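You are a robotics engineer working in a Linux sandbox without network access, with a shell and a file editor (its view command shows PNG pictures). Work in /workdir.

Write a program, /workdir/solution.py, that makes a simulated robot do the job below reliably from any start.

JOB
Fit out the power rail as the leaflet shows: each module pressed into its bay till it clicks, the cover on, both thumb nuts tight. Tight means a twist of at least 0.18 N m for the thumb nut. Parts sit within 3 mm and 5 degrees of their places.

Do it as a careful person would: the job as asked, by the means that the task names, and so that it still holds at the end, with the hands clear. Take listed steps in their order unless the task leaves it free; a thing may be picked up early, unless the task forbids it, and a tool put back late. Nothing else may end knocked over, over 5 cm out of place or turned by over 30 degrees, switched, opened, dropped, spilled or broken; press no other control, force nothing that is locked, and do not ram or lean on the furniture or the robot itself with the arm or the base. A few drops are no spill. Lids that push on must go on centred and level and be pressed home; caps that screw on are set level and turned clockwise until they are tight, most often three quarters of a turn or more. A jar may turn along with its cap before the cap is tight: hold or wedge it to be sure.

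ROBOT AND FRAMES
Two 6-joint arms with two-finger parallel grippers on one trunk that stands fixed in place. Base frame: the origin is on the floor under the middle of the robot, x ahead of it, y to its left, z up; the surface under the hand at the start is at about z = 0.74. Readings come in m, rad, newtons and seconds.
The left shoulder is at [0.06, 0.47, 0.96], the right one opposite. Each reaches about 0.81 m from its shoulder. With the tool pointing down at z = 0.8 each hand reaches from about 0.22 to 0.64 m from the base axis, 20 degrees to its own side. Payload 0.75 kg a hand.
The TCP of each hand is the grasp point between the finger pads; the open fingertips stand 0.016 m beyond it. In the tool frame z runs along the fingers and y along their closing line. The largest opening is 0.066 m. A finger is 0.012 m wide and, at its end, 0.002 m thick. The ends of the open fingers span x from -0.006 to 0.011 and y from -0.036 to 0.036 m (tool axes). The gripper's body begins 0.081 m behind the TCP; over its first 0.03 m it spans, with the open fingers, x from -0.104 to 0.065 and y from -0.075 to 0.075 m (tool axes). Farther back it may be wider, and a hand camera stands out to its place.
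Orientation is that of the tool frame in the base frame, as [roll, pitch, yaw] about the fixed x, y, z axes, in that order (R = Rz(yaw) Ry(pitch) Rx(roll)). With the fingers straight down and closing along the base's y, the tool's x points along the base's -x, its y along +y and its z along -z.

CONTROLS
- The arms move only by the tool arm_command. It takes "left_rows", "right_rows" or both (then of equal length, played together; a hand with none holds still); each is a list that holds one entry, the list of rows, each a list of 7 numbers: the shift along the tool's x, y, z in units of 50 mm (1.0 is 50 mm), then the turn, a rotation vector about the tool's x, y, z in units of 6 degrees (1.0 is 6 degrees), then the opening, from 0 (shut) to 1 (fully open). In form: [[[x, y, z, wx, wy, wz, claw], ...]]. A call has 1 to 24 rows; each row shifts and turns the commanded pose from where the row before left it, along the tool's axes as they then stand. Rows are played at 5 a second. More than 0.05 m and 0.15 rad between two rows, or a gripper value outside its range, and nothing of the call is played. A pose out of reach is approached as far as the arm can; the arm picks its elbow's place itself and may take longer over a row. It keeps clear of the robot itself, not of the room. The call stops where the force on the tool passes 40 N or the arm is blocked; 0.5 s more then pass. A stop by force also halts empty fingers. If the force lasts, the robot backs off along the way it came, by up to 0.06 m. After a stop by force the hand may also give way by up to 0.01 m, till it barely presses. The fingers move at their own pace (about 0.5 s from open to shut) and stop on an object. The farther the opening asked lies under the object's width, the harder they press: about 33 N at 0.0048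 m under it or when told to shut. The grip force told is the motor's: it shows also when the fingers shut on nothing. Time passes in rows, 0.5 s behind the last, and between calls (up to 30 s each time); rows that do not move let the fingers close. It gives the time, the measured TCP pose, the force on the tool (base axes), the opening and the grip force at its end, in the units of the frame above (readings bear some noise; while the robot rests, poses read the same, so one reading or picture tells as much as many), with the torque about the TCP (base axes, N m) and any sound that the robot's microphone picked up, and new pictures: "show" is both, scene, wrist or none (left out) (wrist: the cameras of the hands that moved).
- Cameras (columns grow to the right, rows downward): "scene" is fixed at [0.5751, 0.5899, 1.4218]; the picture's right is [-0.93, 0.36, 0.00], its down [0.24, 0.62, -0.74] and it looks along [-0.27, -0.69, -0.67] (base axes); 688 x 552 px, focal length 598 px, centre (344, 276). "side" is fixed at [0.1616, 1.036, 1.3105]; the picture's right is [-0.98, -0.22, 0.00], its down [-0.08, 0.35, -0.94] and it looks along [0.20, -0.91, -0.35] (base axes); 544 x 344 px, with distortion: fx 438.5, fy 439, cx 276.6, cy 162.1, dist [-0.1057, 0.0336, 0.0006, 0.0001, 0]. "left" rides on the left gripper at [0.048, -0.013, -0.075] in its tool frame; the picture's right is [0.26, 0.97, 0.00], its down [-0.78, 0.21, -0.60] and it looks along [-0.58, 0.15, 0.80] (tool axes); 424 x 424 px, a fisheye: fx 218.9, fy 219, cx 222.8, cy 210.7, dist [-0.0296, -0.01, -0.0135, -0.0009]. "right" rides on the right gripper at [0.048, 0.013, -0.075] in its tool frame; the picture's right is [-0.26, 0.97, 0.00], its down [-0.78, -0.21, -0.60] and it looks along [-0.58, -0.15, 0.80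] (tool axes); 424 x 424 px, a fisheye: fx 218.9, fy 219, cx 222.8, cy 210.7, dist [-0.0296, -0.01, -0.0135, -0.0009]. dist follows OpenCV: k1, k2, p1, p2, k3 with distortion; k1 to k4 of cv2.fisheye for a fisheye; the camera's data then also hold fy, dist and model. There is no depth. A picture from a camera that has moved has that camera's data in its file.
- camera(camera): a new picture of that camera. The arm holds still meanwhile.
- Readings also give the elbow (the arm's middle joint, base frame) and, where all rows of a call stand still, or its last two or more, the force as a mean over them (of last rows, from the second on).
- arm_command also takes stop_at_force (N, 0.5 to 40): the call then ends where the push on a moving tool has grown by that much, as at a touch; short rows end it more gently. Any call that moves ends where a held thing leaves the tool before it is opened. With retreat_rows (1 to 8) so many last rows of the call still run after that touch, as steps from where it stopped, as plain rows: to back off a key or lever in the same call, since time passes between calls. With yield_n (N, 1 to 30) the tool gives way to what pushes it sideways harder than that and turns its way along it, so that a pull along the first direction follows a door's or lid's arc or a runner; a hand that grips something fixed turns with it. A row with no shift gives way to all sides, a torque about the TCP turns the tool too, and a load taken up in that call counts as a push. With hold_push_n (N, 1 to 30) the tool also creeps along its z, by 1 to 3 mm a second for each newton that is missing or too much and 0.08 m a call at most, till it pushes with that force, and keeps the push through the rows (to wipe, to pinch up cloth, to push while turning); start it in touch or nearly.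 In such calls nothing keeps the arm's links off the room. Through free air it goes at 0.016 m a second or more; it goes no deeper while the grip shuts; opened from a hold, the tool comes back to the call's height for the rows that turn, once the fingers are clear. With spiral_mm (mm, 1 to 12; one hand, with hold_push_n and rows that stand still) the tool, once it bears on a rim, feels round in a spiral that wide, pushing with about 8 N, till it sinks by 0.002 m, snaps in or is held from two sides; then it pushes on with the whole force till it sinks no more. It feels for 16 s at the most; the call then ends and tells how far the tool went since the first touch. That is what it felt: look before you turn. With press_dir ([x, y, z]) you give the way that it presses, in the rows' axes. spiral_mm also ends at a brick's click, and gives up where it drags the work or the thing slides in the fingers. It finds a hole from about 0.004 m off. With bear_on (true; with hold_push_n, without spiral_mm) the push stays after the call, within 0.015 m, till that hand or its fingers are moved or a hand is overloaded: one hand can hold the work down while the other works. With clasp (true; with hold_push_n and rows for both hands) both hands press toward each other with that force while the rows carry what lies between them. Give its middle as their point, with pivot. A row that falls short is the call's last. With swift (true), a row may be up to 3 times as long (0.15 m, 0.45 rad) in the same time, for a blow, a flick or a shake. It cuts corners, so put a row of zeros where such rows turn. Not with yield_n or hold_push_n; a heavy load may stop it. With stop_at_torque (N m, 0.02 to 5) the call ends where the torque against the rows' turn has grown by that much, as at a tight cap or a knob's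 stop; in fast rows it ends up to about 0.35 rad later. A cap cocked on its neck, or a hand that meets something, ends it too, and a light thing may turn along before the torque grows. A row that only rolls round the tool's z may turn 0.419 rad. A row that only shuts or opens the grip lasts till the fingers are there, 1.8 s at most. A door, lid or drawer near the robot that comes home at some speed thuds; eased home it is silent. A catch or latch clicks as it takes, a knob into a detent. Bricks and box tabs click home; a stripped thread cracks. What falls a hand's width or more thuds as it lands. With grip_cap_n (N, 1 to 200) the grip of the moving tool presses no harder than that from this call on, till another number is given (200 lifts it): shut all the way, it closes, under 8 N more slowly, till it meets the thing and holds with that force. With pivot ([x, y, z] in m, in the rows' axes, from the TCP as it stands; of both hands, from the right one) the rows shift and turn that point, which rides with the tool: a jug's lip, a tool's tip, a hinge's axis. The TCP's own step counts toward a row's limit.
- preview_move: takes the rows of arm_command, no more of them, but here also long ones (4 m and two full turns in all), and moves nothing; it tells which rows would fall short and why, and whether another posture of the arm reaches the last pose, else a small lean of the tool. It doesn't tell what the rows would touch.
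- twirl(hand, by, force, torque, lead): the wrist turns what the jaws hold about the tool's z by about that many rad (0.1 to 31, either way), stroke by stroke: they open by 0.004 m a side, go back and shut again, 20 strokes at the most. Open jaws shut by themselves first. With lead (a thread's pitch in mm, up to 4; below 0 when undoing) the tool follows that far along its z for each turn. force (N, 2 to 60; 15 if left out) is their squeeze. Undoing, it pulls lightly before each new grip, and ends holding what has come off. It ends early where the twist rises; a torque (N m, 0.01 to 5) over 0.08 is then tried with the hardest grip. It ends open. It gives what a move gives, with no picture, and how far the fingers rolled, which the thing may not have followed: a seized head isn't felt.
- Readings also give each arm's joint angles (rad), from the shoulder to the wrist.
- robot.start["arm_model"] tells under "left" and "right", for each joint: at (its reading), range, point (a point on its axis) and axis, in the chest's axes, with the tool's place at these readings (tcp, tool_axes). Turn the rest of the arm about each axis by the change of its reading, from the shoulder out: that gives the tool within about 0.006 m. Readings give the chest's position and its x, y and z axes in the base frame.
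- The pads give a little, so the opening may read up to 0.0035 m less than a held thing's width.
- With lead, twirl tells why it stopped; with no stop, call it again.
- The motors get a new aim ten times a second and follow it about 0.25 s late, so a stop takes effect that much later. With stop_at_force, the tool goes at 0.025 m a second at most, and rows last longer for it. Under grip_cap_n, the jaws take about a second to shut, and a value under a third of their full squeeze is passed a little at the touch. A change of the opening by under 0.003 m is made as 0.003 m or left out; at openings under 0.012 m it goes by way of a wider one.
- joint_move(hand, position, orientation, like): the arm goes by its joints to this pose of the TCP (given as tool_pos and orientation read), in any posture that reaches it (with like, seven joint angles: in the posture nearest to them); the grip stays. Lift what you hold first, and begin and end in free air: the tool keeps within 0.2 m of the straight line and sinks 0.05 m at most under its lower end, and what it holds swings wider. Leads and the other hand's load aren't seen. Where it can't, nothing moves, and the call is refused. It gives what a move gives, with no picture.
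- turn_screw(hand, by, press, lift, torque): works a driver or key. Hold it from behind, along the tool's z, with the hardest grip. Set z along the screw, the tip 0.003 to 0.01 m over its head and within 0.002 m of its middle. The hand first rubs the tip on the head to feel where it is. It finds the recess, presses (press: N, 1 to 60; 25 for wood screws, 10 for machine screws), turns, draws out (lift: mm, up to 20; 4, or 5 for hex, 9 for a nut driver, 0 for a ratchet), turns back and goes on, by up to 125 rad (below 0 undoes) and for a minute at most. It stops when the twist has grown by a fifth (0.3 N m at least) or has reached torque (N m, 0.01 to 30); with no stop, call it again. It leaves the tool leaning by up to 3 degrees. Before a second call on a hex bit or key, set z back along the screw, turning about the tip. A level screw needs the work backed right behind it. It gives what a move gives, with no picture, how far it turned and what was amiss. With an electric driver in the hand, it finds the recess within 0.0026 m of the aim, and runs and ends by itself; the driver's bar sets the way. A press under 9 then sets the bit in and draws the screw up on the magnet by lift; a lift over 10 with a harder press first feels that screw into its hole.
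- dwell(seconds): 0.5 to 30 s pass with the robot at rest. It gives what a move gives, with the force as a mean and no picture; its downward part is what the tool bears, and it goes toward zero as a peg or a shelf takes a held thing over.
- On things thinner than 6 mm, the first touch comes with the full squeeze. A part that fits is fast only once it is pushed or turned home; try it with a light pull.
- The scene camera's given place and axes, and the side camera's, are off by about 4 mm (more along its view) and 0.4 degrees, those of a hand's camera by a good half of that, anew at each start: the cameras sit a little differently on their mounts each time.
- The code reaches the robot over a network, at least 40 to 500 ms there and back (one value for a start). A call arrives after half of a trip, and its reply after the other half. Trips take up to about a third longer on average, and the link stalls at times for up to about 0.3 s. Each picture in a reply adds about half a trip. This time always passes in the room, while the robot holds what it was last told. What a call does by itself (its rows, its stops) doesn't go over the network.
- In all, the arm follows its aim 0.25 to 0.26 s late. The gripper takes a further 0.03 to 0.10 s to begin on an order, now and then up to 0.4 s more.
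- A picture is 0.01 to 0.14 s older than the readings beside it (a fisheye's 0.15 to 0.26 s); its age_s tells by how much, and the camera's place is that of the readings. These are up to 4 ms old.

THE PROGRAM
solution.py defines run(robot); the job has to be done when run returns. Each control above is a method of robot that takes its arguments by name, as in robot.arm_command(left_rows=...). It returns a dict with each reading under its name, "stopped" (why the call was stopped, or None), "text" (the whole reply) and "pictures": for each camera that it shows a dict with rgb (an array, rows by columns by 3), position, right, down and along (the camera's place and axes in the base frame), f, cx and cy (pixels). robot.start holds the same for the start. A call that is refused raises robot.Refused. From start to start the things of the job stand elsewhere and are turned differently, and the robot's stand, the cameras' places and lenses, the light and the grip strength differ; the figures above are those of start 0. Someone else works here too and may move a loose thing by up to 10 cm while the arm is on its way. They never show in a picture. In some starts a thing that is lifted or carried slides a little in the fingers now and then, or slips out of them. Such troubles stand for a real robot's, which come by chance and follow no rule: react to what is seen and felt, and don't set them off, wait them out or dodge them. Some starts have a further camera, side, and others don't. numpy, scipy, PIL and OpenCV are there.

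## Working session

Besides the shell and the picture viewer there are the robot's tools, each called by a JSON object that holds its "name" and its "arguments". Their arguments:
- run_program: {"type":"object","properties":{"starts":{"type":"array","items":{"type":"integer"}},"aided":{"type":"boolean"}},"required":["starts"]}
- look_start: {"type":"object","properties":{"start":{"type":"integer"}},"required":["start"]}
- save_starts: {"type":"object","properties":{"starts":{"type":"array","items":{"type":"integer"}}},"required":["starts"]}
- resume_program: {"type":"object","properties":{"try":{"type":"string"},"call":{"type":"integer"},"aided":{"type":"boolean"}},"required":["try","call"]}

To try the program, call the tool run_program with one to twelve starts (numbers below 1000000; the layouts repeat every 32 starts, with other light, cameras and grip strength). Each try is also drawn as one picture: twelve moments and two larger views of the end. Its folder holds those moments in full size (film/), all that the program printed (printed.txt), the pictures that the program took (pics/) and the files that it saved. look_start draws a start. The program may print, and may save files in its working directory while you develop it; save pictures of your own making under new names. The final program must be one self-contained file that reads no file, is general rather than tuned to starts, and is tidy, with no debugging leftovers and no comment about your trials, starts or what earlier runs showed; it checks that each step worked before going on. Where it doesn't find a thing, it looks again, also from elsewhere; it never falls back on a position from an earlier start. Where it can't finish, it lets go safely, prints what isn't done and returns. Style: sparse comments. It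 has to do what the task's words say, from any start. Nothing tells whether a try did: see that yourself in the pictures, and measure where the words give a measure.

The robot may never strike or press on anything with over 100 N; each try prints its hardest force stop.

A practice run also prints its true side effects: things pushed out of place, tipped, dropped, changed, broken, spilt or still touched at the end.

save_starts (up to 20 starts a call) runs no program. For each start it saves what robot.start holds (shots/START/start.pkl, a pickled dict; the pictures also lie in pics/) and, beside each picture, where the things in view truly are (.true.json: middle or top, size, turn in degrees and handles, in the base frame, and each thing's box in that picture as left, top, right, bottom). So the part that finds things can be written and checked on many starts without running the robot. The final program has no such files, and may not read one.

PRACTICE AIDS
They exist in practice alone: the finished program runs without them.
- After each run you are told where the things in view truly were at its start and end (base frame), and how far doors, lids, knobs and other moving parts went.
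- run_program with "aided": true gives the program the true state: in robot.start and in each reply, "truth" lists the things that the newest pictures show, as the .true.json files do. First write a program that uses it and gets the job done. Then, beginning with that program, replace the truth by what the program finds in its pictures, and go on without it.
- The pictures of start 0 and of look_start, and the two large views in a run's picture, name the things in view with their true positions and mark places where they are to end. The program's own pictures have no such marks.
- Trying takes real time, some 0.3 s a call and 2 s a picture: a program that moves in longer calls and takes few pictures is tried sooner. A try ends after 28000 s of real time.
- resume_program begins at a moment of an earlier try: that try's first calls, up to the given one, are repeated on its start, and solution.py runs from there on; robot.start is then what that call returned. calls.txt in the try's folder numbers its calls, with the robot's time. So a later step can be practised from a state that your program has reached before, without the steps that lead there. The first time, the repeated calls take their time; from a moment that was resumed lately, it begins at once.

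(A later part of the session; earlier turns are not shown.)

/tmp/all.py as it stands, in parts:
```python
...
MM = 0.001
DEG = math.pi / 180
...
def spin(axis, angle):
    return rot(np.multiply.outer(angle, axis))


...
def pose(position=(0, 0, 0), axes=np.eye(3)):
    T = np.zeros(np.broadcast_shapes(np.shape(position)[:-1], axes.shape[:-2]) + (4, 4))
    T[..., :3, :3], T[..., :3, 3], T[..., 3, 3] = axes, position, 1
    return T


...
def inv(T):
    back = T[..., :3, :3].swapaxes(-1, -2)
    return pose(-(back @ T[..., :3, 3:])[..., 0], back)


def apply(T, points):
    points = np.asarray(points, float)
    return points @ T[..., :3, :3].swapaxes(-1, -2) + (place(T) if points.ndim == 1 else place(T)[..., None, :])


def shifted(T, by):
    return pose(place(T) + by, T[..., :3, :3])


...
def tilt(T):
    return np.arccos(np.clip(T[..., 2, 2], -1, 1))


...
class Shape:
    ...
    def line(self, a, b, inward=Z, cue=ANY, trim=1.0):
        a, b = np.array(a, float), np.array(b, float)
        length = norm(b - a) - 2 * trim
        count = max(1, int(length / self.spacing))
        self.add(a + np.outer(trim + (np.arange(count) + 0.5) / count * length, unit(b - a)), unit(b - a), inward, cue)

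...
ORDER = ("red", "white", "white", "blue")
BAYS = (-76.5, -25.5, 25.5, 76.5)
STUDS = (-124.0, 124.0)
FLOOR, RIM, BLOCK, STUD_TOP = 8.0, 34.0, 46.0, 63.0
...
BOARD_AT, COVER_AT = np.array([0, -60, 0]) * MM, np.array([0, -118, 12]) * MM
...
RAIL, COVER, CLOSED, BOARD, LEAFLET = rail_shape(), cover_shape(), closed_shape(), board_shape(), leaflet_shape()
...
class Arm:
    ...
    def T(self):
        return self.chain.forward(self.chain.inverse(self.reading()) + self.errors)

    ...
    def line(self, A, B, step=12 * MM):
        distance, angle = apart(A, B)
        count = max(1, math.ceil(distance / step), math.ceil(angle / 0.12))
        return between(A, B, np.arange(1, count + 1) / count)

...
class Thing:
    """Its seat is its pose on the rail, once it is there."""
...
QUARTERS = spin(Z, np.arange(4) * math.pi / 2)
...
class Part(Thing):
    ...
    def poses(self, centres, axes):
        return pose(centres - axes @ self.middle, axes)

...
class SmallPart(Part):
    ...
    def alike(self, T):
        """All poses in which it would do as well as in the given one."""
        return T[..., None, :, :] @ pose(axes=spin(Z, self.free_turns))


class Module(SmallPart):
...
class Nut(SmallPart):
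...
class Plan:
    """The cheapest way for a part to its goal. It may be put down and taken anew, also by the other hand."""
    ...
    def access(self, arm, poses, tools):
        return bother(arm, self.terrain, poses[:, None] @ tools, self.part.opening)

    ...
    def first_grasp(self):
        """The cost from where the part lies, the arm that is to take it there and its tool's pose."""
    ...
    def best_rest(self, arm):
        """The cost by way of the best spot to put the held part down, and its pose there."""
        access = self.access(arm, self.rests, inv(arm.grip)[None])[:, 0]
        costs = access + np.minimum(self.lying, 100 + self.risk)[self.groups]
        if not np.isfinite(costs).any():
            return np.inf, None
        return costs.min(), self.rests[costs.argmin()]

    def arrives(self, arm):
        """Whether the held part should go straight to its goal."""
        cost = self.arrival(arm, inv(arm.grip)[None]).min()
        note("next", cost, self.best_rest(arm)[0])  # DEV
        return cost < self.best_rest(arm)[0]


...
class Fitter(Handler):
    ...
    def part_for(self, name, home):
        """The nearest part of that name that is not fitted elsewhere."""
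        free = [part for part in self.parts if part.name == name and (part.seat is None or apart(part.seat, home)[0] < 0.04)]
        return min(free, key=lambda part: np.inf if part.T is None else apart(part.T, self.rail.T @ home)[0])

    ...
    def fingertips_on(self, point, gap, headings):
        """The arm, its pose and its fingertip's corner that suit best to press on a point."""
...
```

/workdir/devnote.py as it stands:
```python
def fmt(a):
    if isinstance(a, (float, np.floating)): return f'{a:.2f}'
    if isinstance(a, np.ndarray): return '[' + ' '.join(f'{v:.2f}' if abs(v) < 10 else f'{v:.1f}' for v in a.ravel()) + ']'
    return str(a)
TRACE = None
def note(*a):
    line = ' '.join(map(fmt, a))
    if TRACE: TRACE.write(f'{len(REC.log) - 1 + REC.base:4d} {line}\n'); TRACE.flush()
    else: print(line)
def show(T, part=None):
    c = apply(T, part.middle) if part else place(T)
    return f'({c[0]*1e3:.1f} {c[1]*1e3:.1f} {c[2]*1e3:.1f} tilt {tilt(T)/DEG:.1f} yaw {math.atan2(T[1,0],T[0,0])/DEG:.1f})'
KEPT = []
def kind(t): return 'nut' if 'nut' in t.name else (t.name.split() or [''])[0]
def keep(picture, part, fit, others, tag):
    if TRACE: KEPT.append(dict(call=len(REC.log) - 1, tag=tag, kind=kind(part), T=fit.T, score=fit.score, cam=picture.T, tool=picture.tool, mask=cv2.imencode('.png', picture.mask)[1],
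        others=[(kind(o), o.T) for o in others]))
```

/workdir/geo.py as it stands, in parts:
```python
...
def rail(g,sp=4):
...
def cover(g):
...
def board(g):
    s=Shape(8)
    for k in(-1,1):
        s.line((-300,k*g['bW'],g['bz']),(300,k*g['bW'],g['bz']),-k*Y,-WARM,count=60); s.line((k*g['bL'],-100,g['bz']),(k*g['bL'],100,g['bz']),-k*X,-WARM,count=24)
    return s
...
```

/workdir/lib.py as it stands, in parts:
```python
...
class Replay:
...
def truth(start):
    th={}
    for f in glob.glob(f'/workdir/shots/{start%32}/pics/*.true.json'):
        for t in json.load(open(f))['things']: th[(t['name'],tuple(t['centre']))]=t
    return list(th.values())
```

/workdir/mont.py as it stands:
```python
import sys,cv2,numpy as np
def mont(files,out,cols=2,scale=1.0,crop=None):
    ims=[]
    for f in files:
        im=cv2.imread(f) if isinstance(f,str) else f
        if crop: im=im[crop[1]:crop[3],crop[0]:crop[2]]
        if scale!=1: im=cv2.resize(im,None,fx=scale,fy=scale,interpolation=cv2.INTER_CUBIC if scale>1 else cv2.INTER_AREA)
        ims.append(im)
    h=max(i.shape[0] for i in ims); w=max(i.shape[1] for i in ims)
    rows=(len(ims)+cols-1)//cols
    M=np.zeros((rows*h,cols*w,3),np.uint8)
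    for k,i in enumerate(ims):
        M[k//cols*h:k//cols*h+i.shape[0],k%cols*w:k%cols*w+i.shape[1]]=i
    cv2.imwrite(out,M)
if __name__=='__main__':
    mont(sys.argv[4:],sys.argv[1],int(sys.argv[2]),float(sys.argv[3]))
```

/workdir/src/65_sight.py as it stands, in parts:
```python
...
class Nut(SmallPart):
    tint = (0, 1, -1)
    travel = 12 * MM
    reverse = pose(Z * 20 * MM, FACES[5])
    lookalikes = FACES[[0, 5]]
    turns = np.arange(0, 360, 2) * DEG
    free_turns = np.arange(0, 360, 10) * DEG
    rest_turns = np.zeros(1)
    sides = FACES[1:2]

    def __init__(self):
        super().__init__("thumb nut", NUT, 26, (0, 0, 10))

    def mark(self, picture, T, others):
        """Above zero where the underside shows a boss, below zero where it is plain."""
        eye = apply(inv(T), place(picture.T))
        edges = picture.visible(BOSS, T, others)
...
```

```bash
cd /workdir; cat > sweep.py <<'E'
from lib import *
note=lambda *a:None
R=Replay('023_start1')
def setup(n,turn=0):
    b=Fitter(R); th=truth(n); b.parts=[]
    g=lambda name:[t for t in th if t['name']==name][0]
    b.rail=Thing('rail',RAIL,pose(np.array(g('power rail')['centre'][:2]+[.75]),QUARTERS[3])); b.board=b.rail.T@pose(BOARD_AT); b.cover.T=b.rail.T@pose(COVER_AT)
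    b.leaflet=Thing('leaflet',LEAFLET,b.board@pose(.17*Y))
    for t in th:
        if 'module' in t['name']:
            p=Module(t['name'].split()[0]); p.T=p.poses(np.array(t['centre']),spin(Z,t['yaw']*DEG))
        elif 'nut' in t['name']:
            p=Nut(); A=spin(Z,t['yaw']*DEG+turn)@spin(X,t['tilt']*DEG); p.T=pose(np.array(t['centre'])-A[:,2]*.008,A)
        else: continue
        b.parts.append(p)
    return b
def chain(b,p,goal):
    out=[]
    for _ in range(5):
        plan=Plan(b,p,goal); c,arm,tool=plan.first_grasp()
        out.append(f'{arm.side[0]}{c:.1f}')
        if not np.isfinite(c): return ' '.join(out)+' FAIL'
        arm.load,arm.grip=p,inv(tool)@p.T
        ok=plan.arrives(arm); T=plan.best_rest(arm)[1]; arm.load=None
        if ok: return ' '.join(out)
        if T is None: return ' '.join(out)+' NOREST'
        p.T=T
    return ' '.join(out)+' LONG'
if __name__=='__main__':
  for n in map(int,sys.argv[1:]) if len(sys.argv)>1 else range(32):
    b=setup(n); line=[f'{n:2d} x{b.rail.T[0,3]:.3f} y{b.rail.T[1,3]:.3f} n{len(b.parts)}']
    for c,x in zip(ORDER,BAYS):
        home=pose(np.array([x,0,FLOOR])*MM)
        try: p=b.part_for(c+' module',home)
        except ValueError: line.append('missing'); continue
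        line.append(chain(b,p,b.rail.T@pose(np.array([x,0,RIM])*MM)))
        p.seat=shifted(home,Z*.018); p.T=b.rail.T@p.seat
        try: b.fingertips_on(apply(p.T,Z*.046),.028*(c=='red'),(np.arange(70,111,10) if c=='red' else np.arange(0,180,10))*DEG)
        except Trouble: line[-1]+=' NOPRESS'
        p.seat=home; p.T=b.rail.T@home
    b.rail.shape=CLOSED; b.cover.T=None; b.parts=[p for p in b.parts if isinstance(p,Nut)]
    for x in STUDS:
        home=pose(np.array([x,0,54])*MM)
        try: p=b.part_for('thumb nut',home)
        except ValueError: line.append('missing'); continue
        line.append(f'N{tilt(p.T)/DEG:.0f} '+chain(b,p,b.rail.T@pose(np.array([x,0,STUD_TOP])*MM))); p.seat=home; p.T=b.rail.T@home
    print(' | '.join(line),flush=True)
E
(python3 sweep.py $(seq 0 15) > s1.txt & python3 sweep.py $(seq 16 31) > s2.txt; wait); cat s1.txt s2.txt
```

```text
plan red module right 0.49 lean 50.00 closing [-1.00 0.00 0.00] rests 844
next 0.15 3.29
fingertips right 0.75 110.00 35.00
plan white module left 3.39 lean 0.00 closing [-1.00 0.00 0.00] rests 916
next inf 3.39
plan white module right 0.09 lean 30.00 closing [1.00 -0.00 0.00] rests 916
next 0.01 3.09
fingertips right 0.49 130.00 25.00
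plan white module right 0.07 lean 30.00 closing [-0.00 -1.00 0.00] rests 948
next 0.00 3.04
fingertips right 0.40 130.00 15.00
plan blue module right 3.22 lean 40.00 closing [-0.00 -1.00 0.00] rests 1044
next inf 3.01
plan blue module right 0.01 lean 10.00 closing [1.00 -0.00 0.00] rests 1044
next 0.00 3.01
fingertips right 0.33 110.00 10.00
plan thumb nut left 0.07 lean 30.00 closing [0.00 1.00 0.00] rests 2520
next 0.00 3.08
plan thumb nut right 0.42 lean 60.00 closing [0.00 1.00 0.00] rests 2484
next 0.00 3.02
 0 x0.553 y-0.085 n6 | r0.5 | l3.4 r0.1 | r0.1 | r3.2 r0.0 | N0 l0.1 | N90 r0.4
plan red module right 1.56 lean 60.00 closing [-1.00 0.00 0.00] rests 796
next 0.34 3.26
fingertips left 0.42 70.00 20.00
plan white module left 0.18 lean 50.00 closing [-0.00 -1.00 0.00] rests 944
next 0.00 3.12
fingertips right 0.49 130.00 25.00
plan white module right 0.04 lean 20.00 closing [0.00 1.00 0.00] rests 1024
next 0.00 3.04
fingertips right 0.37 130.00 15.00
plan blue module left 3.64 lean 10.00 closing [0.00 1.00 0.00] rests 1036
next inf 3.63
plan blue module right 0.63 lean 60.00 closing [-0.00 -1.00 0.00] rests 1036
next 0.00 3.01
fingertips right 0.33 130.00 5.00
plan thumb nut left 0.21 lean 7.50 closing [0.00 1.00 0.00] rests 2520
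next 0.00 3.01
plan thumb nut left inf lean 172.50 closing [0.00 1.00 0.00] rests 4140
 1 x0.503 y-0.035 n6 | r1.6 | l0.2 | r0.0 | l3.6 r0.6 | N0 l0.2 | N180 linf FAIL
plan red module right 3.40 lean 20.00 closing [1.00 -0.00 0.00] rests 828
next inf 3.36
plan red module left 0.06 lean 20.00 closing [1.00 -0.00 0.00] rests 828
next 0.03 3.06
fingertips left 0.43 70.00 20.00
plan white module left 0.53 lean 60.00 closing [-1.00 0.00 0.00] rests 884
next 0.00 3.12
fingertips left 0.57 40.00 30.00
plan white module right 0.29 lean 50.00 closing [-1.00 0.00 0.00] rests 940
next 0.12 3.27
fingertips right 0.67 130.00 35.00
plan blue module left 3.38 lean 0.00 closing [0.00 1.00 0.00] rests 964
next inf 3.38
plan blue module right 0.08 lean 30.00 closing [1.00 -0.00 0.00] rests 964
next 0.01 3.08
fingertips right 0.49 130.00 25.00
plan thumb nut left 0.35 lean 15.00 closing [0.00 1.00 0.00] rests 2448
next 0.00 3.02
plan thumb nut right 0.02 lean 15.00 closing [0.00 1.00 0.00] rests 2484
next 0.00 3.02
 2 x0.553 y0.015 n6 | r3.4 l0.1 | l0.5 | r0.3 | l3.4 r0.1 | N13 l0.4 | N0 r0.0
plan red module right 0.56 lean 60.00 closing [-1.00 0.00 0.00] rests 704
next 0.34 3.24
fingertips left 0.42 70.00 20.00
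plan white module right 0.20 lean 50.00 closing [-1.00 0.00 0.00] rests 752
next 0.00 3.12
fingertips right 0.49 130.00 25.00
plan white module left 0.51 lean 50.00 closing [0.00 1.00 0.00] rests 800
next 0.33 3.51
fingertips right 0.37 130.00 15.00
plan blue module left 3.63 lean 0.00 closing [0.00 1.00 0.00] rests 1004
next inf 3.63
plan blue module right 0.63 lean 60.00 closing [-0.00 -1.00 0.00] rests 1004
next 0.00 3.01
fingertips right 0.33 130.00 5.00
plan thumb nut left 0.01 lean 7.50 closing [0.00 1.00 0.00] rests 2520
next 0.00 3.01
plan thumb nut left inf lean 172.50 closing [0.00 1.00 0.00] rests 4140
 3 x0.503 y-0.035 n6 | r0.6 | r0.2 | l0.5 | l3.6 r0.6 | N0 l0.0 | N180 linf FAIL
plan red module right 4.10 lean 40.00 closing [1.00 -0.00 0.00] rests 732
next inf 3.92
plan red module left 0.12 lean 40.00 closing [1.00 -0.00 0.00] rests 732
next 0.00 3.12
fingertips left 0.61 70.00 30.00
plan white module left 3.34 lean 0.00 closing [0.00 1.00 0.00] rests 928
next inf 3.34
plan white module left 0.34 lean 60.00 closing [-1.00 0.00 0.00] rests 928
next 0.11 3.34
fingertips left 0.80 40.00 40.00
plan white module left inf lean 170.00 closing [-1.00 0.00 0.00] rests 984
fingertips right 1.05 120.00 45.00
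plan blue module left 4.01 lean 0.00 closing [0.00 1.00 0.00] rests 1024
next inf 4.01
plan blue module right 0.21 lean 50.00 closing [1.00 -0.00 0.00] rests 1024
next 0.03 3.21
fingertips right 0.68 130.00 35.00
plan thumb nut left 0.24 lean 22.50 closing [0.00 1.00 0.00] rests 2520
next 0.00 3.04
plan thumb nut right 1.22 lean 60.00 closing [0.00 1.00 0.00] rests 2484
next 0.00 3.36
 4 x0.603 y0.015 n6 | r4.1 l0.1 | l3.3 l0.3 | linf FAIL | l4.0 r0.2 | N0 l0.2 | N90 r1.2
plan red module left inf lean 170.00 closing [-1.00 0.00 0.00] rests 744
fingertips right 1.17 110.00 50.00
plan white module left 3.86 lean 0.00 closing [0.00 1.00 0.00] rests 888
next inf 3.86
plan white module right 0.86 lean 50.00 closing [1.00 -0.00 0.00] rests 888
next 0.04 3.22
fingertips right 0.69 130.00 35.00
plan white module right 0.10 lean 30.00 closing [1.00 -0.00 0.00] rests 936
next 0.02 3.10
fingertips right 0.57 120.00 25.00
plan blue module left 3.85 lean 0.00 closing [-0.00 -1.00 0.00] rests 992
next inf 3.84
plan blue module right 0.04 lean 20.00 closing [1.00 -0.00 0.00] rests 992
next 0.01 3.04
fingertips right 0.43 120.00 20.00
plan thumb nut left inf lean 172.50 closing [0.00 1.00 0.00] rests 2520
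plan thumb nut right 0.02 lean 15.00 closing [0.00 1.00 0.00] rests 2484
next 0.00 3.02
 5 x0.603 y-0.085 n6 | linf FAIL | l3.9 r0.9 | r0.1 | l3.8 r0.0 | N38 linf FAIL | N0 r0.0
plan red module right 3.36 lean 0.00 closing [0.00 1.00 0.00] rests 732
next inf 3.36
plan red module left 0.06 lean 20.00 closing [1.00 -0.00 0.00] rests 732
next 0.03 3.06
fingertips left 0.43 70.00 20.00
plan white module left 0.12 lean 40.00 closing [1.00 -0.00 0.00] rests 784
next 0.00 3.12
fingertips left 0.57 40.00 30.00
plan white module right 0.45 lean 50.00 closing [1.00 -0.00 0.00] rests 864
next 0.09 3.27
fingertips right 0.67 130.00 35.00
plan blue module left 3.38 lean 0.00 closing [0.00 1.00 0.00] rests 916
next inf 3.38
plan blue module right 0.08 lean 30.00 closing [1.00 -0.00 0.00] rests 916
next 0.01 3.08
fingertips right 0.49 130.00 25.00
plan thumb nut left 0.02 lean 15.00 closing [0.00 1.00 0.00] rests 2484
next 0.00 3.02
plan thumb nut right 0.02 lean 15.00 closing [0.00 1.00 0.00] rests 2484
next 0.00 3.02
 6 x0.553 y0.015 n6 | r3.4 l0.1 | l0.1 | r0.4 | l3.4 r0.1 | N0 l0.0 | N0 r0.0
plan red module right 0.09 lean 30.00 closing [1.00 -0.00 0.00] rests 776
next 0.02 3.09
fingertips right 0.53 110.00 25.00
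plan white module left 3.34 lean 0.00 closing [0.00 1.00 0.00] rests 780
next inf 3.34
plan white module right 0.04 lean 20.00 closing [1.00 -0.00 0.00] rests 780
next 0.00 3.04
fingertips right 0.41 130.00 15.00
plan white module right 0.01 lean 10.00 closing [1.00 -0.00 0.00] rests 784
next 0.00 3.01
fingertips right 0.33 110.00 10.00
plan blue module left 3.09 lean 0.00 closing [0.00 1.00 0.00] rests 964
next inf 3.09
plan blue module right 0.09 lean 30.00 closing [0.00 1.00 0.00] rests 964
next 0.00 3.00
fingertips right 0.30 0.00 0.00
plan thumb nut left inf lean 172.50 closing [0.00 1.00 0.00] rests 2448
plan thumb nut right 0.00 lean 0.00 closing [0.00 1.00 0.00] rests 2484
next 0.00 3.00
 7 x0.553 y-0.135 n6 | r0.1 | l3.3 r0.0 | r0.0 | l3.1 r0.1 | N0 linf FAIL | N0 r0.0
plan red module right 0.26 lean 50.00 closing [-0.00 -1.00 0.00] rests 756
next 0.08 3.24
fingertips left 0.42 70.00 20.00
plan white module left 1.13 lean 40.00 closing [0.00 1.00 0.00] rests 808
next 0.01 3.12
fingertips right 0.49 130.00 25.00
plan white module right 0.07 lean 20.00 closing [-1.00 0.00 0.00] rests 872
next 0.00 3.04
fingertips right 0.37 130.00 15.00
plan blue module left 3.61 lean 30.00 closing [0.00 1.00 0.00] rests 948
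next inf 3.54
plan blue module right 0.04 lean 20.00 closing [0.00 1.00 0.00] rests 948
next 0.00 3.01
fingertips right 0.33 130.00 5.00
plan thumb nut left 0.15 lean 45.00 closing [0.00 1.00 0.00] rests 2520
next 0.00 3.01
plan thumb nut right 0.00 lean 0.00 closing [0.00 1.00 0.00] rests 2484
next 0.00 3.00
 8 x0.503 y-0.035 n6 | r0.3 | l1.1 | r0.1 | l3.6 r0.0 | N90 l0.1 | N0 r0.0
plan red module right 0.48 lean 40.00 closing [0.00 1.00 0.00] rests 808
next 0.36 3.24
fingertips left 0.42 70.00 20.00
plan white module left 0.20 lean 50.00 closing [-1.00 0.00 0.00] rests 880
next 0.02 3.12
fingertips right 0.49 130.00 25.00
plan white module right 0.04 lean 20.00 closing [0.00 1.00 0.00] rests 952
next 0.00 3.04
fingertips right 0.37 130.00 15.00
plan blue module left 3.63 lean 0.00 closing [0.00 1.00 0.00] rests 976
next inf 3.63
plan blue module right 0.63 lean 60.00 closing [-0.00 -1.00 0.00] rests 976
next 0.00 3.01
fingertips right 0.33 130.00 5.00
plan thumb nut left 0.07 lean 22.50 closing [0.00 1.00 0.00] rests 2448
next 0.00 3.01
plan thumb nut left 3.01 lean 7.50 closing [0.00 1.00 0.00] rests 2484
next inf 3.00
plan thumb nut right 0.00 lean 0.00 closing [0.00 1.00 0.00] rests 2484
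next 0.00 3.00
 9 x0.503 y-0.035 n6 | r0.5 | l0.2 | r0.0 | l3.6 r0.6 | N0 l0.1 | N0 l3.0 r0.0
plan red module right 3.36 lean 0.00 closing [0.00 1.00 0.00] rests 760
next inf 3.36
plan red module left 0.06 lean 20.00 closing [1.00 -0.00 0.00] rests 760
next 0.03 3.06
fingertips left 0.43 70.00 20.00
plan white module left 0.29 lean 40.00 closing [-0.00 -1.00 0.00] rests 876
next 0.17 3.12
fingertips left 0.57 40.00 30.00
plan white module right 0.67 lean 50.00 closing [0.00 1.00 0.00] rests 960
next 0.27 3.27
fingertips right 0.67 130.00 35.00
plan blue module left 3.38 lean 0.00 closing [0.00 1.00 0.00] rests 1016
next inf 3.38
plan blue module right 0.08 lean 30.00 closing [1.00 -0.00 0.00] rests 1016
next 0.01 3.08
fingertips right 0.49 130.00 25.00
plan thumb nut left 0.15 lean 45.00 closing [0.00 1.00 0.00] rests 2520
next 0.00 3.02
plan thumb nut right 0.46 lean 60.00 closing [0.00 1.00 0.00] rests 2484
next 0.00 3.08
10 x0.553 y0.015 n6 | r3.4 l0.1 | l0.3 | r0.7 | l3.4 r0.1 | N90 l0.1 | N90 r0.5
plan red module right 0.09 lean 30.00 closing [1.00 -0.00 0.00] rests 580
next 0.02 3.09
fingertips right 0.53 110.00 25.00
plan white module right 2.08 lean 40.00 closing [0.00 1.00 0.00] rests 768
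next 0.00 3.04
fingertips right 0.41 130.00 15.00
plan white module right 0.01 lean 10.00 closing [1.00 -0.00 0.00] rests 876
next 0.00 3.01
fingertips right 0.33 110.00 10.00
plan blue module right 0.10 lean 30.00 closing [-1.00 0.00 0.00] rests 972
next 0.02 3.00
fingertips right 0.30 0.00 0.00
plan thumb nut left 0.12 lean 37.50 closing [0.00 1.00 0.00] rests 2448
next 0.00 3.11
plan thumb nut right 0.00 lean 0.00 closing [0.00 1.00 0.00] rests 2484
next 0.00 3.00
11 x0.553 y-0.135 n6 | r0.1 | r2.1 | r0.0 | r0.1 | N0 l0.1 | N0 r0.0
plan red module right 3.42 lean 0.00 closing [0.00 1.00 0.00] rests 828
next inf 3.42
plan red module left 0.12 lean 40.00 closing [1.00 -0.00 0.00] rests 828
next 0.00 3.12
fingertips left 0.58 70.00 30.00
plan white module left 0.50 lean 60.00 closing [-1.00 0.00 0.00] rests 928
next 0.27 3.49
fingertips right 0.67 130.00 35.00
plan white module right 0.08 lean 30.00 closing [1.00 -0.00 0.00] rests 928
next 0.01 3.08
fingertips right 0.49 130.00 25.00
plan blue module left 3.34 lean 10.00 closing [0.00 1.00 0.00] rests 992
next inf 3.34
plan blue module right 0.04 lean 20.00 closing [1.00 -0.00 0.00] rests 992
next 0.00 3.04
fingertips right 0.40 130.00 15.00
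plan thumb nut left 0.04 lean 22.50 closing [0.00 1.00 0.00] rests 2484
next 0.00 3.04
plan thumb nut right 0.21 lean 7.50 closing [0.00 1.00 0.00] rests 2484
next 0.00 3.01
12 x0.553 y-0.035 n6 | r3.4 l0.1 | l0.5 | r0.1 | l3.3 r0.0 | N0 l0.0 | N0 r0.2
plan red module right 3.14 lean 10.00 closing [-0.00 -1.00 0.00] rests 648
next inf 3.13
plan red module left 0.13 lean 40.00 closing [-0.00 -1.00 0.00] rests 648
next 0.00 3.00
fingertips left 0.30 90.00 0.00
plan white module left 0.01 lean 10.00 closing [1.00 -0.00 0.00] rests 736
next 0.00 3.01
fingertips left 0.33 50.00 10.00
plan white module right 0.65 lean 40.00 closing [-0.00 -1.00 0.00] rests 880
next 0.41 3.14
fingertips left 0.42 30.00 20.00
plan blue module left 0.13 lean 40.00 closing [-0.00 -1.00 0.00] rests 948
next 0.00 3.13
fingertips right 0.49 130.00 25.00
plan thumb nut left 0.00 lean 0.00 closing [0.00 1.00 0.00] rests 2520
next 0.00 3.00
plan thumb nut right 0.39 lean 15.00 closing [0.00 1.00 0.00] rests 2484
next 0.00 3.02
13 x0.503 y0.065 n6 | r3.1 l0.1 | l0.0 | r0.6 | l0.1 | N0 l0.0 | N14 r0.4
plan red module right 3.42 lean 30.00 closing [1.00 -0.00 0.00] rests 552
next inf 3.32
plan red module left 0.02 lean 10.00 closing [1.00 -0.00 0.00] rests 552
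next 0.01 3.02
fingertips left 0.37 70.00 15.00
plan white module left 0.09 lean 30.00 closing [-0.00 -1.00 0.00] rests 676
next 0.01 3.07
fingertips left 0.42 50.00 20.00
plan white module left 0.72 lean 50.00 closing [-1.00 0.00 0.00] rests 820
next 0.00 3.12
fingertips left 0.57 40.00 30.00
plan blue module left 1.91 lean 50.00 closing [0.00 1.00 0.00] rests 892
next 1.73 3.50
fingertips right 0.67 130.00 35.00
plan thumb nut left 0.01 lean 7.50 closing [0.00 1.00 0.00] rests 2412
next 0.00 3.01
plan thumb nut right 0.07 lean 22.50 closing [0.00 1.00 0.00] rests 2484
next 0.03 3.07
14 x0.553 y0.065 n6 | r3.4 l0.0 | l0.1 | l0.7 | l1.9 | N0 l0.0 | N0 r0.1
plan red module right 0.12 lean 30.00 closing [0.00 1.00 0.00] rests 716
next 0.05 3.12
fingertips right 0.54 110.00 25.00
plan white module left 2.95 lean 40.00 closing [-0.00 -1.00 0.00] rests 788
next 1.82 3.23
fingertips right 0.37 130.00 15.00
plan white module right 0.01 lean 10.00 closing [0.00 1.00 0.00] rests 840
next 0.00 3.01
fingertips right 0.33 130.00 5.00
plan blue module left 3.20 lean 0.00 closing [0.00 1.00 0.00] rests 984
next inf 3.20
plan blue module right 0.20 lean 40.00 closing [0.00 1.00 0.00] rests 984
next 0.00 3.00
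fingertips right 0.30 0.00 0.00
plan thumb nut left 0.60 lean 15.00 closing [0.00 1.00 0.00] rests 2448
next 0.07 3.04
plan thumb nut right 0.00 lean 0.00 closing [0.00 1.00 0.00] rests 2484
next 0.00 3.00
15 x0.503 y-0.085 n6 | r0.1 | l2.9 | r0.0 | l3.2 r0.2 | N14 l0.6 | N0 r0.0
plan red module right 0.12 lean 30.00 closing [0.00 1.00 0.00] rests 568
next 0.05 3.12
fingertips right 0.54 110.00 25.00
plan white module right 0.28 lean 40.00 closing [-0.00 -1.00 0.00] rests 744
next 0.00 3.04
fingertips right 0.37 130.00 15.00
plan white module right 0.01 lean 10.00 closing [0.00 1.00 0.00] rests 884
next 0.00 3.01
fingertips right 0.33 130.00 5.00
plan blue module left 3.20 lean 0.00 closing [-1.00 0.00 0.00] rests 932
next inf 3.20
plan blue module right 0.20 lean 40.00 closing [0.00 1.00 0.00] rests 932
next 0.00 3.00
fingertips right 0.30 0.00 0.00
plan thumb nut left 0.08 lean 22.50 closing [0.00 1.00 0.00] rests 2448
next 0.00 3.04
plan thumb nut right 0.00 lean 0.00 closing [0.00 1.00 0.00] rests 2484
next 0.00 3.00
16 x0.503 y-0.085 n6 | r0.1 | r0.3 | r0.0 | l3.2 r0.2 | N13 l0.1 | N0 r0.0
plan red module right 0.04 lean 20.00 closing [0.00 1.00 0.00] rests 612
next 0.00 3.04
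fingertips right 0.39 110.00 15.00
plan white module right 0.01 lean 10.00 closing [0.00 1.00 0.00] rests 768
next 0.00 3.01
fingertips right 0.33 80.00 10.00
plan white module right 1.90 lean 10.00 closing [-1.00 0.00 0.00] rests 828
next 0.16 3.00
fingertips right 0.30 0.00 0.00
plan blue module left 3.08 lean 10.00 closing [-1.00 0.00 0.00] rests 828
next inf 3.08
plan blue module right 0.07 lean 30.00 closing [0.00 1.00 0.00] rests 828
next 0.00 3.00
fingertips right 0.30 0.00 0.00
plan thumb nut left 0.07 lean 30.00 closing [0.00 1.00 0.00] rests 2448
next 0.00 3.04
plan thumb nut right 0.00 lean 0.00 closing [0.00 1.00 0.00] rests 2484
next 0.00 3.00
17 x0.503 y-0.135 n6 | r0.0 | r0.0 | r1.9 | l3.1 r0.1 | N0 l0.1 | N0 r0.0
plan red module right 0.12 lean 30.00 closing [0.00 1.00 0.00] rests 584
next 0.05 3.12
fingertips right 0.54 110.00 25.00
plan white module left 1.46 lean 60.00 closing [0.00 1.00 0.00] rests 728
next 1.12 3.44
fingertips right 0.37 130.00 15.00
plan white module right 0.01 lean 10.00 closing [0.00 1.00 0.00] rests 864
next 0.00 3.01
fingertips right 0.33 130.00 5.00
plan blue module right 0.45 lean 50.00 closing [-0.00 -1.00 0.00] rests 992
next 0.00 3.00
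fingertips right 0.30 0.00 0.00
plan thumb nut right 0.31 lean 37.50 closing [0.00 1.00 0.00] rests 2520
next 0.00 3.04
plan thumb nut left 3.01 lean 7.50 closing [0.00 1.00 0.00] rests 2484
next inf 3.00
plan thumb nut right 0.00 lean 0.00 closing [0.00 1.00 0.00] rests 2484
next 0.00 3.00
18 x0.503 y-0.085 n6 | r0.1 | l1.5 | r0.0 | r0.5 | N0 r0.3 | N12 l3.0 r0.0
plan red module right 3.42 lean 0.00 closing [0.00 1.00 0.00] rests 828
next inf 3.42
plan red module left 0.12 lean 40.00 closing [1.00 -0.00 0.00] rests 828
next 0.00 3.12
fingertips left 0.58 70.00 30.00
plan white module left 3.64 lean 20.00 closing [1.00 -0.00 0.00] rests 852
next inf 3.61
plan white module right 0.31 lean 50.00 closing [-1.00 0.00 0.00] rests 852
next 0.13 3.28
fingertips right 0.67 130.00 35.00
plan white module right 0.08 lean 30.00 closing [1.00 -0.00 0.00] rests 928
next 0.01 3.08
fingertips right 0.49 130.00 25.00
plan blue module left 3.34 lean 0.00 closing [0.00 1.00 0.00] rests 992
next inf 3.34
plan blue module right 0.04 lean 20.00 closing [1.00 -0.00 0.00] rests 992
next 0.00 3.04
fingertips right 0.40 130.00 15.00
plan thumb nut left 0.04 lean 22.50 closing [0.00 1.00 0.00] rests 2520
next 0.00 3.04
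plan thumb nut right 1.26 lean 15.00 closing [0.00 1.00 0.00] rests 2484
next 0.00 3.01
19 x0.553 y-0.035 n6 | r3.4 l0.1 | l3.6 r0.3 | r0.1 | l3.3 r0.0 | N0 l0.0 | N14 r1.3
plan red module right 3.42 lean 0.00 closing [0.00 1.00 0.00] rests 844
next inf 3.42
plan red module left 0.12 lean 40.00 closing [1.00 -0.00 0.00] rests 844
next 0.00 3.12
fingertips left 0.58 70.00 30.00
plan white module left 3.53 lean 20.00 closing [-1.00 0.00 0.00] rests 852
next inf 3.50
plan white module left 0.50 lean 60.00 closing [-1.00 0.00 0.00] rests 852
next 0.27 3.50
fingertips right 0.67 130.00 35.00
plan white module right 0.08 lean 30.00 closing [1.00 -0.00 0.00] rests 912
next 0.01 3.08
fingertips right 0.49 130.00 25.00
plan blue module left 3.34 lean 0.00 closing [0.00 1.00 0.00] rests 952
next inf 3.34
plan blue module right 0.04 lean 20.00 closing [1.00 -0.00 0.00] rests 952
next 0.00 3.04
fingertips right 0.40 130.00 15.00
plan thumb nut left 0.04 lean 22.50 closing [0.00 1.00 0.00] rests 2448
next 0.00 3.04
plan thumb nut right 0.01 lean 7.50 closing [0.00 1.00 0.00] rests 2484
next 0.00 3.01
20 x0.553 y-0.035 n6 | r3.4 l0.1 | l3.5 l0.5 | r0.1 | l3.3 r0.0 | N0 l0.0 | N0 r0.0
plan red module right 4.09 lean 40.00 closing [-1.00 0.00 0.00] rests 648
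next inf 3.92
plan red module left 0.12 lean 40.00 closing [1.00 -0.00 0.00] rests 648
next 0.00 3.12
fingertips left 0.61 70.00 30.00
plan white module left 0.46 lean 50.00 closing [-1.00 0.00 0.00] rests 756
next 0.29 3.41
fingertips left 0.80 40.00 40.00
plan white module left inf lean 170.00 closing [-1.00 0.00 0.00] rests 832
fingertips right 1.05 120.00 45.00
plan blue module left 4.01 lean 0.00 closing [0.00 1.00 0.00] rests 912
next inf 4.01
plan blue module right 0.21 lean 50.00 closing [1.00 -0.00 0.00] rests 912
next 0.03 3.21
fingertips right 0.68 130.00 35.00
plan thumb nut left 0.04 lean 22.50 closing [0.00 1.00 0.00] rests 2448
next 0.00 3.04
plan thumb nut right 0.07 lean 30.00 closing [0.00 1.00 0.00] rests 2484
next 0.00 3.08
21 x0.603 y0.015 n6 | r4.1 l0.1 | l0.5 | linf FAIL | l4.0 r0.2 | N0 l0.0 | N0 r0.1
plan red module right 3.23 lean 0.00 closing [0.00 1.00 0.00] rests 608
next inf 3.23
plan red module right 0.23 lean 50.00 closing [-1.00 0.00 0.00] rests 608
next 0.05 3.23
fingertips right 0.77 110.00 35.00
plan white module right 0.37 lean 60.00 closing [-1.00 0.00 0.00] rests 708
next 0.00 3.10
fingertips right 0.57 110.00 30.00
plan white module right 0.05 lean 20.00 closing [1.00 -0.00 0.00] rests 832
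next 0.01 3.05
fingertips right 0.43 120.00 20.00
plan blue module left 3.30 lean 10.00 closing [0.00 1.00 0.00] rests 832
next inf 3.29
plan blue module right 0.29 lean 40.00 closing [0.00 1.00 0.00] rests 832
next 0.00 3.04
fingertips right 0.37 110.00 15.00
plan thumb nut left 0.45 lean 52.50 closing [0.00 1.00 0.00] rests 2448
next 0.26 3.31
plan thumb nut right 0.01 lean 7.50 closing [0.00 1.00 0.00] rests 2484
next 0.00 3.01
22 x0.603 y-0.135 n6 | r3.2 r0.2 | r0.4 | r0.0 | l3.3 r0.3 | N0 l0.5 | N0 r0.0
plan red module right 3.36 lean 0.00 closing [0.00 1.00 0.00] rests 824
next inf 3.36
plan red module left 0.06 lean 20.00 closing [1.00 -0.00 0.00] rests 824
next 0.03 3.06
fingertips left 0.43 70.00 20.00
plan white module left 0.12 lean 40.00 closing [1.00 -0.00 0.00] rests 984
next 0.00 3.12
fingertips left 0.57 40.00 30.00
plan white module right 2.00 lean 40.00 closing [0.00 1.00 0.00] rests 984
next 1.70 3.27
fingertips right 0.67 130.00 35.00
plan blue module left 3.38 lean 0.00 closing [0.00 1.00 0.00] rests 988
next inf 3.38
plan blue module right 0.08 lean 30.00 closing [1.00 -0.00 0.00] rests 988
next 0.01 3.08
fingertips right 0.49 130.00 25.00
plan thumb nut left 0.02 lean 15.00 closing [0.00 1.00 0.00] rests 2484
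next 0.00 3.02
plan thumb nut right 0.02 lean 15.00 closing [0.00 1.00 0.00] rests 2484
next 0.00 3.02
23 x0.553 y0.015 n6 | r3.4 l0.1 | l0.1 | r2.0 | l3.4 r0.1 | N0 l0.0 | N0 r0.0
plan red module left inf lean 170.00 closing [-1.00 0.00 0.00] rests 736
fingertips right 3.15 110.00 65.00
plan white module right 3.80 lean 10.00 closing [0.00 1.00 0.00] rests 808
next inf 3.79
plan white module right 0.79 lean 60.00 closing [-1.00 0.00 0.00] rests 808
next 0.57 3.79
fingertips right 1.32 130.00 50.00
plan white module left 4.06 lean 20.00 closing [-0.00 -1.00 0.00] rests 832
next inf 4.02
plan white module right 0.22 lean 50.00 closing [1.00 -0.00 0.00] rests 832
next 0.05 3.22
fingertips right 0.81 110.00 40.00
plan blue module left 3.96 lean 20.00 closing [-0.00 -1.00 0.00] rests 936
next inf 3.92
plan blue module right 0.12 lean 40.00 closing [1.00 -0.00 0.00] rests 936
next 0.00 3.12
fingertips right 0.64 120.00 30.00
plan thumb nut left 0.75 lean 52.50 closing [0.00 1.00 0.00] rests 2520
next 0.37 3.52
plan thumb nut right 0.19 lean 45.00 closing [0.00 1.00 0.00] rests 2484
next 0.00 3.08
24 x0.653 y-0.085 n6 | linf FAIL | r3.8 r0.8 | l4.1 r0.2 | l4.0 r0.1 | N0 l0.7 | N90 r0.2
plan red module right 0.20 lean 50.00 closing [0.00 1.00 0.00] rests 792
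next 0.00 3.09
fingertips right 0.53 110.00 25.00
plan white module left 3.09 lean 0.00 closing [-1.00 0.00 0.00] rests 844
next inf 3.09
plan white module right 0.09 lean 30.00 closing [0.00 1.00 0.00] rests 844
next 0.00 3.04
fingertips right 0.41 130.00 15.00
plan white module right 0.03 lean 10.00 closing [0.00 1.00 0.00] rests 864
next 0.02 3.01
fingertips right 0.33 110.00 10.00
plan blue module left 3.19 lean 30.00 closing [0.00 1.00 0.00] rests 888
next inf 3.09
plan blue module right 0.09 lean 30.00 closing [0.00 1.00 0.00] rests 888
next 0.00 3.00
fingertips right 0.30 0.00 0.00
plan thumb nut left 0.12 lean 37.50 closing [0.00 1.00 0.00] rests 2448
next 0.00 3.11
plan thumb nut right 0.00 lean 0.00 closing [0.00 1.00 0.00] rests 2484
next 0.00 3.00
25 x0.553 y-0.135 n6 | r0.2 | l3.1 r0.1 | r0.0 | l3.2 r0.1 | N0 l0.1 | N0 r0.0
plan red module right 3.42 lean 0.00 closing [0.00 1.00 0.00] rests 904
next inf 3.42
plan red module left 0.12 lean 40.00 closing [1.00 -0.00 0.00] rests 904
next 0.00 3.12
fingertips left 0.58 70.00 30.00
plan white module left 0.72 lean 50.00 closing [-1.00 0.00 0.00] rests 956
next 0.54 3.50
fingertips right 0.67 130.00 35.00
plan white module right 0.08 lean 30.00 closing [1.00 -0.00 0.00] rests 956
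next 0.01 3.08
fingertips right 0.49 130.00 25.00
plan blue module left 3.34 lean 0.00 closing [0.00 1.00 0.00] rests 1012
next inf 3.34
plan blue module right 0.04 lean 20.00 closing [1.00 -0.00 0.00] rests 1012
next 0.00 3.04
fingertips right 0.40 130.00 15.00
plan thumb nut left 1.22 lean 15.00 closing [0.00 1.00 0.00] rests 2484
next 0.09 3.04
plan thumb nut right 0.01 lean 7.50 closing [0.00 1.00 0.00] rests 2484
next 0.00 3.01
26 x0.553 y-0.035 n6 | r3.4 l0.1 | l0.7 | r0.1 | l3.3 r0.0 | N14 l1.2 | N0 r0.0
plan red module right 0.11 lean 30.00 closing [1.00 -0.00 0.00] rests 864
next 0.02 3.09
fingertips right 0.53 110.00 25.00
plan white module left 3.10 lean 10.00 closing [0.00 1.00 0.00] rests 912
next inf 3.09
plan white module right 0.09 lean 30.00 closing [0.00 1.00 0.00] rests 912
next 0.00 3.04
fingertips right 0.41 130.00 15.00
plan white module right 0.01 lean 10.00 closing [1.00 -0.00 0.00] rests 1016
next 0.00 3.01
fingertips right 0.33 110.00 10.00
plan blue module left 3.09 lean 0.00 closing [0.00 1.00 0.00] rests 1064
next inf 3.09
plan blue module right 0.09 lean 30.00 closing [0.00 1.00 0.00] rests 1064
next 0.00 3.00
fingertips right 0.30 0.00 0.00
plan thumb nut left 0.59 lean 37.50 closing [0.00 1.00 0.00] rests 2448
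next 0.01 3.11
plan thumb nut right 0.00 lean 0.00 closing [0.00 1.00 0.00] rests 2484
next 0.00 3.00
27 x0.553 y-0.135 n6 | r0.1 | l3.1 r0.1 | r0.0 | l3.1 r0.1 | N15 l0.6 | N0 r0.0
plan red module right 0.08 lean 20.00 closing [-0.00 -1.00 0.00] rests 768
next 0.01 3.04
fingertips right 0.39 110.00 15.00
plan white module left 3.15 lean 30.00 closing [0.00 1.00 0.00] rests 788
next inf 3.08
plan white module right 0.07 lean 30.00 closing [0.00 1.00 0.00] rests 788
next 0.00 3.01
fingertips right 0.33 80.00 10.00
plan white module right 0.00 lean 0.00 closing [0.00 1.00 0.00] rests 860
next 0.00 3.00
fingertips right 0.30 0.00 0.00
plan blue module left 3.08 lean 0.00 closing [-1.00 0.00 0.00] rests 860
next inf 3.08
plan blue module right 0.07 lean 30.00 closing [0.00 1.00 0.00] rests 860
next 0.00 3.00
fingertips right 0.30 0.00 0.00
plan thumb nut left 0.07 lean 30.00 closing [0.00 1.00 0.00] rests 2448
next 0.00 3.04
plan thumb nut right 0.00 lean 0.00 closing [0.00 1.00 0.00] rests 2484
next 0.00 3.00
28 x0.503 y-0.135 n6 | r0.1 | l3.2 r0.1 | r0.0 | l3.1 r0.1 | N0 l0.1 | N0 r0.0
plan red module right 0.04 lean 20.00 closing [0.00 1.00 0.00] rests 556
next 0.00 3.04
fingertips right 0.39 110.00 15.00
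plan white module left 3.08 lean 10.00 closing [-1.00 0.00 0.00] rests 736
next inf 3.08
plan white module right 0.07 lean 30.00 closing [1.00 -0.00 0.00] rests 736
next 0.00 3.01
fingertips right 0.33 80.00 10.00
plan white module right 0.00 lean 0.00 closing [0.00 1.00 0.00] rests 892
next 0.00 3.00
fingertips right 0.30 0.00 0.00
plan blue module left 3.08 lean 0.00 closing [0.00 1.00 0.00] rests 892
next inf 3.08
plan blue module right 0.07 lean 30.00 closing [0.00 1.00 0.00] rests 892
next 0.00 3.00
fingertips right 0.30 0.00 0.00
plan thumb nut right 0.04 lean 22.50 closing [0.00 1.00 0.00] rests 2484
next 0.00 3.04
plan thumb nut right 0.01 lean 7.50 closing [0.00 1.00 0.00] rests 2484
next 0.00 3.00
29 x0.503 y-0.135 n6 | r0.0 | l3.1 r0.1 | r0.0 | l3.1 r0.1 | N0 r0.0 | N0 r0.0
plan red module right 0.72 lean 40.00 closing [0.00 1.00 0.00] rests 616
next 0.36 3.24
fingertips left 0.42 70.00 20.00
plan white module left 0.12 lean 40.00 closing [-0.00 -1.00 0.00] rests 808
next 0.00 3.12
fingertips right 0.49 130.00 25.00
plan white module right 0.04 lean 20.00 closing [1.00 -0.00 0.00] rests 952
next 0.00 3.04
fingertips right 0.37 130.00 15.00
plan blue module left 3.61 lean 30.00 closing [0.00 1.00 0.00] rests 952
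next inf 3.54
plan blue module right 0.04 lean 20.00 closing [0.00 1.00 0.00] rests 952
next 0.00 3.01
fingertips right 0.33 130.00 5.00
plan thumb nut left 0.01 lean 7.50 closing [0.00 1.00 0.00] rests 2448
next 0.00 3.01
plan thumb nut right 0.00 lean 0.00 closing [0.00 1.00 0.00] rests 2484
next 0.00 3.00
30 x0.503 y-0.035 n6 | r0.7 | l0.1 | r0.0 | l3.6 r0.0 | N0 l0.0 | N0 r0.0
plan red module right 0.44 lean 50.00 closing [0.00 1.00 0.00] rests 712
next 0.06 3.24
fingertips left 0.42 70.00 20.00
plan white module left 0.12 lean 40.00 closing [-0.00 -1.00 0.00] rests 780
next 0.00 3.12
fingertips right 0.49 130.00 25.00
plan white module right 0.04 lean 20.00 closing [0.00 1.00 0.00] rests 896
next 0.00 3.04
fingertips right 0.37 130.00 15.00
plan blue module right 0.49 lean 50.00 closing [-0.00 -1.00 0.00] rests 1000
next 0.00 3.01
fingertips right 0.33 130.00 5.00
plan thumb nut left inf lean 172.50 closing [0.00 1.00 0.00] rests 2484
plan thumb nut right 1.01 lean 7.50 closing [0.00 1.00 0.00] rests 2484
next 0.00 3.00
31 x0.503 y-0.035 n6 | r0.4 | l0.1 | r0.0 | r0.5 | N0 linf FAIL | N14 r1.0
```

```bash
cd /workdir; sed -i 's/^note=lambda \*a:None/import lib; lib.note=lambda *a:None/' sweep.py; cat > t.py <<'E'
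from sweep import *
b=setup(1); b.rail.shape=CLOSED; b.cover.T=None; b.parts=[p for p in b.parts if isinstance(p,Nut)]
p=[p for p in b.parts if p.T[2,2]<0][0]
plan=Plan(b,p,b.rail.T@pose(np.array([124,0,STUD_TOP])*MM))
leans=np.arange(-172.5,181,7.5)
for arm in b.arms:
    c=plan.access(arm,p.alike(p.T),plan.grasps).min(0)
    print('access',[(l,round(v,1)) for l,v in zip(leans,c) if np.isfinite(v)])
for h in plan.holding: print('holding',[(l,round(v,1)) for l,v in zip(leans,h) if np.isfinite(v)])
side=np.abs(plan.rests[:,2,2])<.1
for arm in b.arms:
    c=plan.access(arm,plan.rests[side],plan.grasps).min(0); print('side',[(l,round(v,1)) for l,v in zip(leans,c) if np.isfinite(v)])
E
python3 t.py | sed 's/np.float64//g'
```

```text
access []
access [((-172.5), (0.0)), ((-165.0), (0.0)), ((-157.5), (0.0)), ((-150.0), (0.0)), ((-142.5), (0.0)), ((-135.0), (1.0)), ((-127.5), (1.0)), ((142.5), (0.5)), ((150.0), (0.0)), ((157.5), (0.0)), ((165.0), (0.0)), ((172.5), (0.0)), ((180.0), (0.0))]
holding [((-60.0), (3.0)), ((-52.5), (3.0)), ((-45.0), (3.0)), ((-37.5), (3.0)), ((-30.0), (3.0)), ((-22.5), (3.0)), ((-15.0), (3.0)), ((-7.5), (3.0)), ((0.0), (3.0)), ((7.5), (3.0)), ((15.0), (3.0)), ((22.5), (3.0)), ((30.0), (3.0)), ((37.5), (3.0)), ((45.0), (3.0)), ((52.5), (3.0)), ((60.0), (3.0)), ((67.5), (3.0)), ((75.0), (3.1))]
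holding [((-60.0), (0.0)), ((-52.5), (0.0)), ((-45.0), (0.0)), ((-37.5), (0.0)), ((-30.0), (0.0)), ((-22.5), (0.0)), ((-15.0), (0.0)), ((-7.5), (0.0)), ((0.0), (0.0)), ((7.5), (0.0)), ((15.0), (0.0)), ((22.5), (0.0)), ((30.0), (0.0)), ((37.5), (0.0)), ((45.0), (0.0)), ((52.5), (0.0)), ((60.0), (0.0)), ((67.5), (0.0)), ((75.0), (0.0))]
side []
side []
```

```bash
cd /workdir; sed -i 's/    sides = FACES\[1:2\]/    sides = FACES[3:4]/' src/65_sight.py; python3 t.py | sed 's/np.float64//g; s/[()]//g' | cut -c1-420; python3 sweep.py 1 3
```

```text
access []
access [-172.5, 0.0, -165.0, 0.0, -157.5, 0.0, -150.0, 0.0, -142.5, 0.0, -135.0, 1.0, -127.5, 1.0, 142.5, 0.5, 150.0, 0.0, 157.5, 0.0, 165.0, 0.0, 172.5, 0.0, 180.0, 0.0]
holding [-150.0, 4.1, -142.5, 4.1, -135.0, 4.1, -127.5, 4.1, -120.0, 4.1, -112.5, 4.1, -105.0, 4.1, -97.5, 4.1, -90.0, 4.1, -82.5, 4.1, -75.0, 4.1, -67.5, 4.1, -60.0, 3.0, -52.5, 3.0, -45.0, 3.0, -37.5, 3.0, -30.0, 3.0, -22.5, 3.0, -15.0, 3.0, -7.5, 3.0, 0.0, 3.0, 7.5, 3.0, 15.0, 3.0, 22.5, 3.0, 30.0, 3.0, 37.5, 3.0, 45.0, 3.0, 52.5, 3.0, 60.0, 3.0, 67.5, 3.0, 75.0, 3.1, 82.5, 4.1, 90.0, 4.1, 97.5, 4.1, 105.0, 4.1, 1
holding [-150.0, 7.5, -142.5, 4.2, -135.0, 4.1, -127.5, 4.1, -120.0, 4.1, -112.5, 4.1, -105.0, 4.1, -97.5, 4.1, -90.0, 4.0, -82.5, 4.0, -75.0, 4.0, -67.5, 4.0, -60.0, 0.0, -52.5, 0.0, -45.0, 0.0, -37.5, 0.0, -30.0, 0.0, -22.5, 0.0, -15.0, 0.0, -7.5, 0.0, 0.0, 0.0, 7.5, 0.0, 15.0, 0.0, 22.5, 0.0, 30.0, 0.0, 37.5, 0.0, 45.0, 0.0, 52.5, 0.0, 60.0, 0.0, 67.5, 0.0, 75.0, 0.0, 82.5, 4.0, 90.0, 4.0, 97.5, 4.1, 105.0, 4.1, 1
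side [-150.0, 0.0, -142.5, 0.0, -135.0, 0.0, -127.5, 0.0, -120.0, 0.0, -112.5, 0.0, -105.0, 0.0, -97.5, 0.0, -90.0, 0.0, -82.5, 0.0, -75.0, 0.0, -67.5, 0.0, -60.0, 0.0, -52.5, 0.0, -45.0, 0.0, -37.5, 0.0, -30.0, 0.0, -22.5, 0.0, -15.0, 0.0, 30.0, 0.0, 37.5, 0.0, 45.0, 0.0, 52.5, 0.0, 60.0, 0.0, 67.5, 0.0, 75.0, 0.0, 82.5, 0.0, 90.0, 0.0, 97.5, 0.0, 105.0, 0.0, 112.5, 0.0, 120.0, 0.0, 127.5, 0.0, 135.0, 0.0, 142.5, 0.
side [-150.0, 0.0, -142.5, 0.0, -135.0, 0.0, -127.5, 0.0, -120.0, 0.0, -112.5, 0.0, -105.0, 0.0, -97.5, 0.0, -90.0, 0.0, -82.5, 0.0, -75.0, 0.0, -67.5, 0.0, -60.0, 0.0, -52.5, 0.0, -45.0, 0.0, -37.5, 0.0, -30.0, 0.0, -22.5, 0.0, -15.0, 0.0, 30.0, 0.0, 37.5, 0.0, 45.0, 0.0, 52.5, 0.0, 60.0, 0.0, 67.5, 0.0, 75.0, 0.0, 82.5, 0.0, 90.0, 0.0, 97.5, 0.0, 105.0, 0.0, 112.5, 0.0, 120.0, 0.0, 127.5, 0.0, 135.0, 0.0, 142.5, 0.
 1 x0.503 y-0.035 n6 | r1.6 | l0.2 | r0.0 | l3.6 r0.6 | N0 l0.2 | N180 r4.2 NOREST
 3 x0.503 y-0.035 n6 | r0.6 | r0.2 | l0.5 | l3.6 r0.6 | N0 l0.0 | N180 r4.2 NOREST
```

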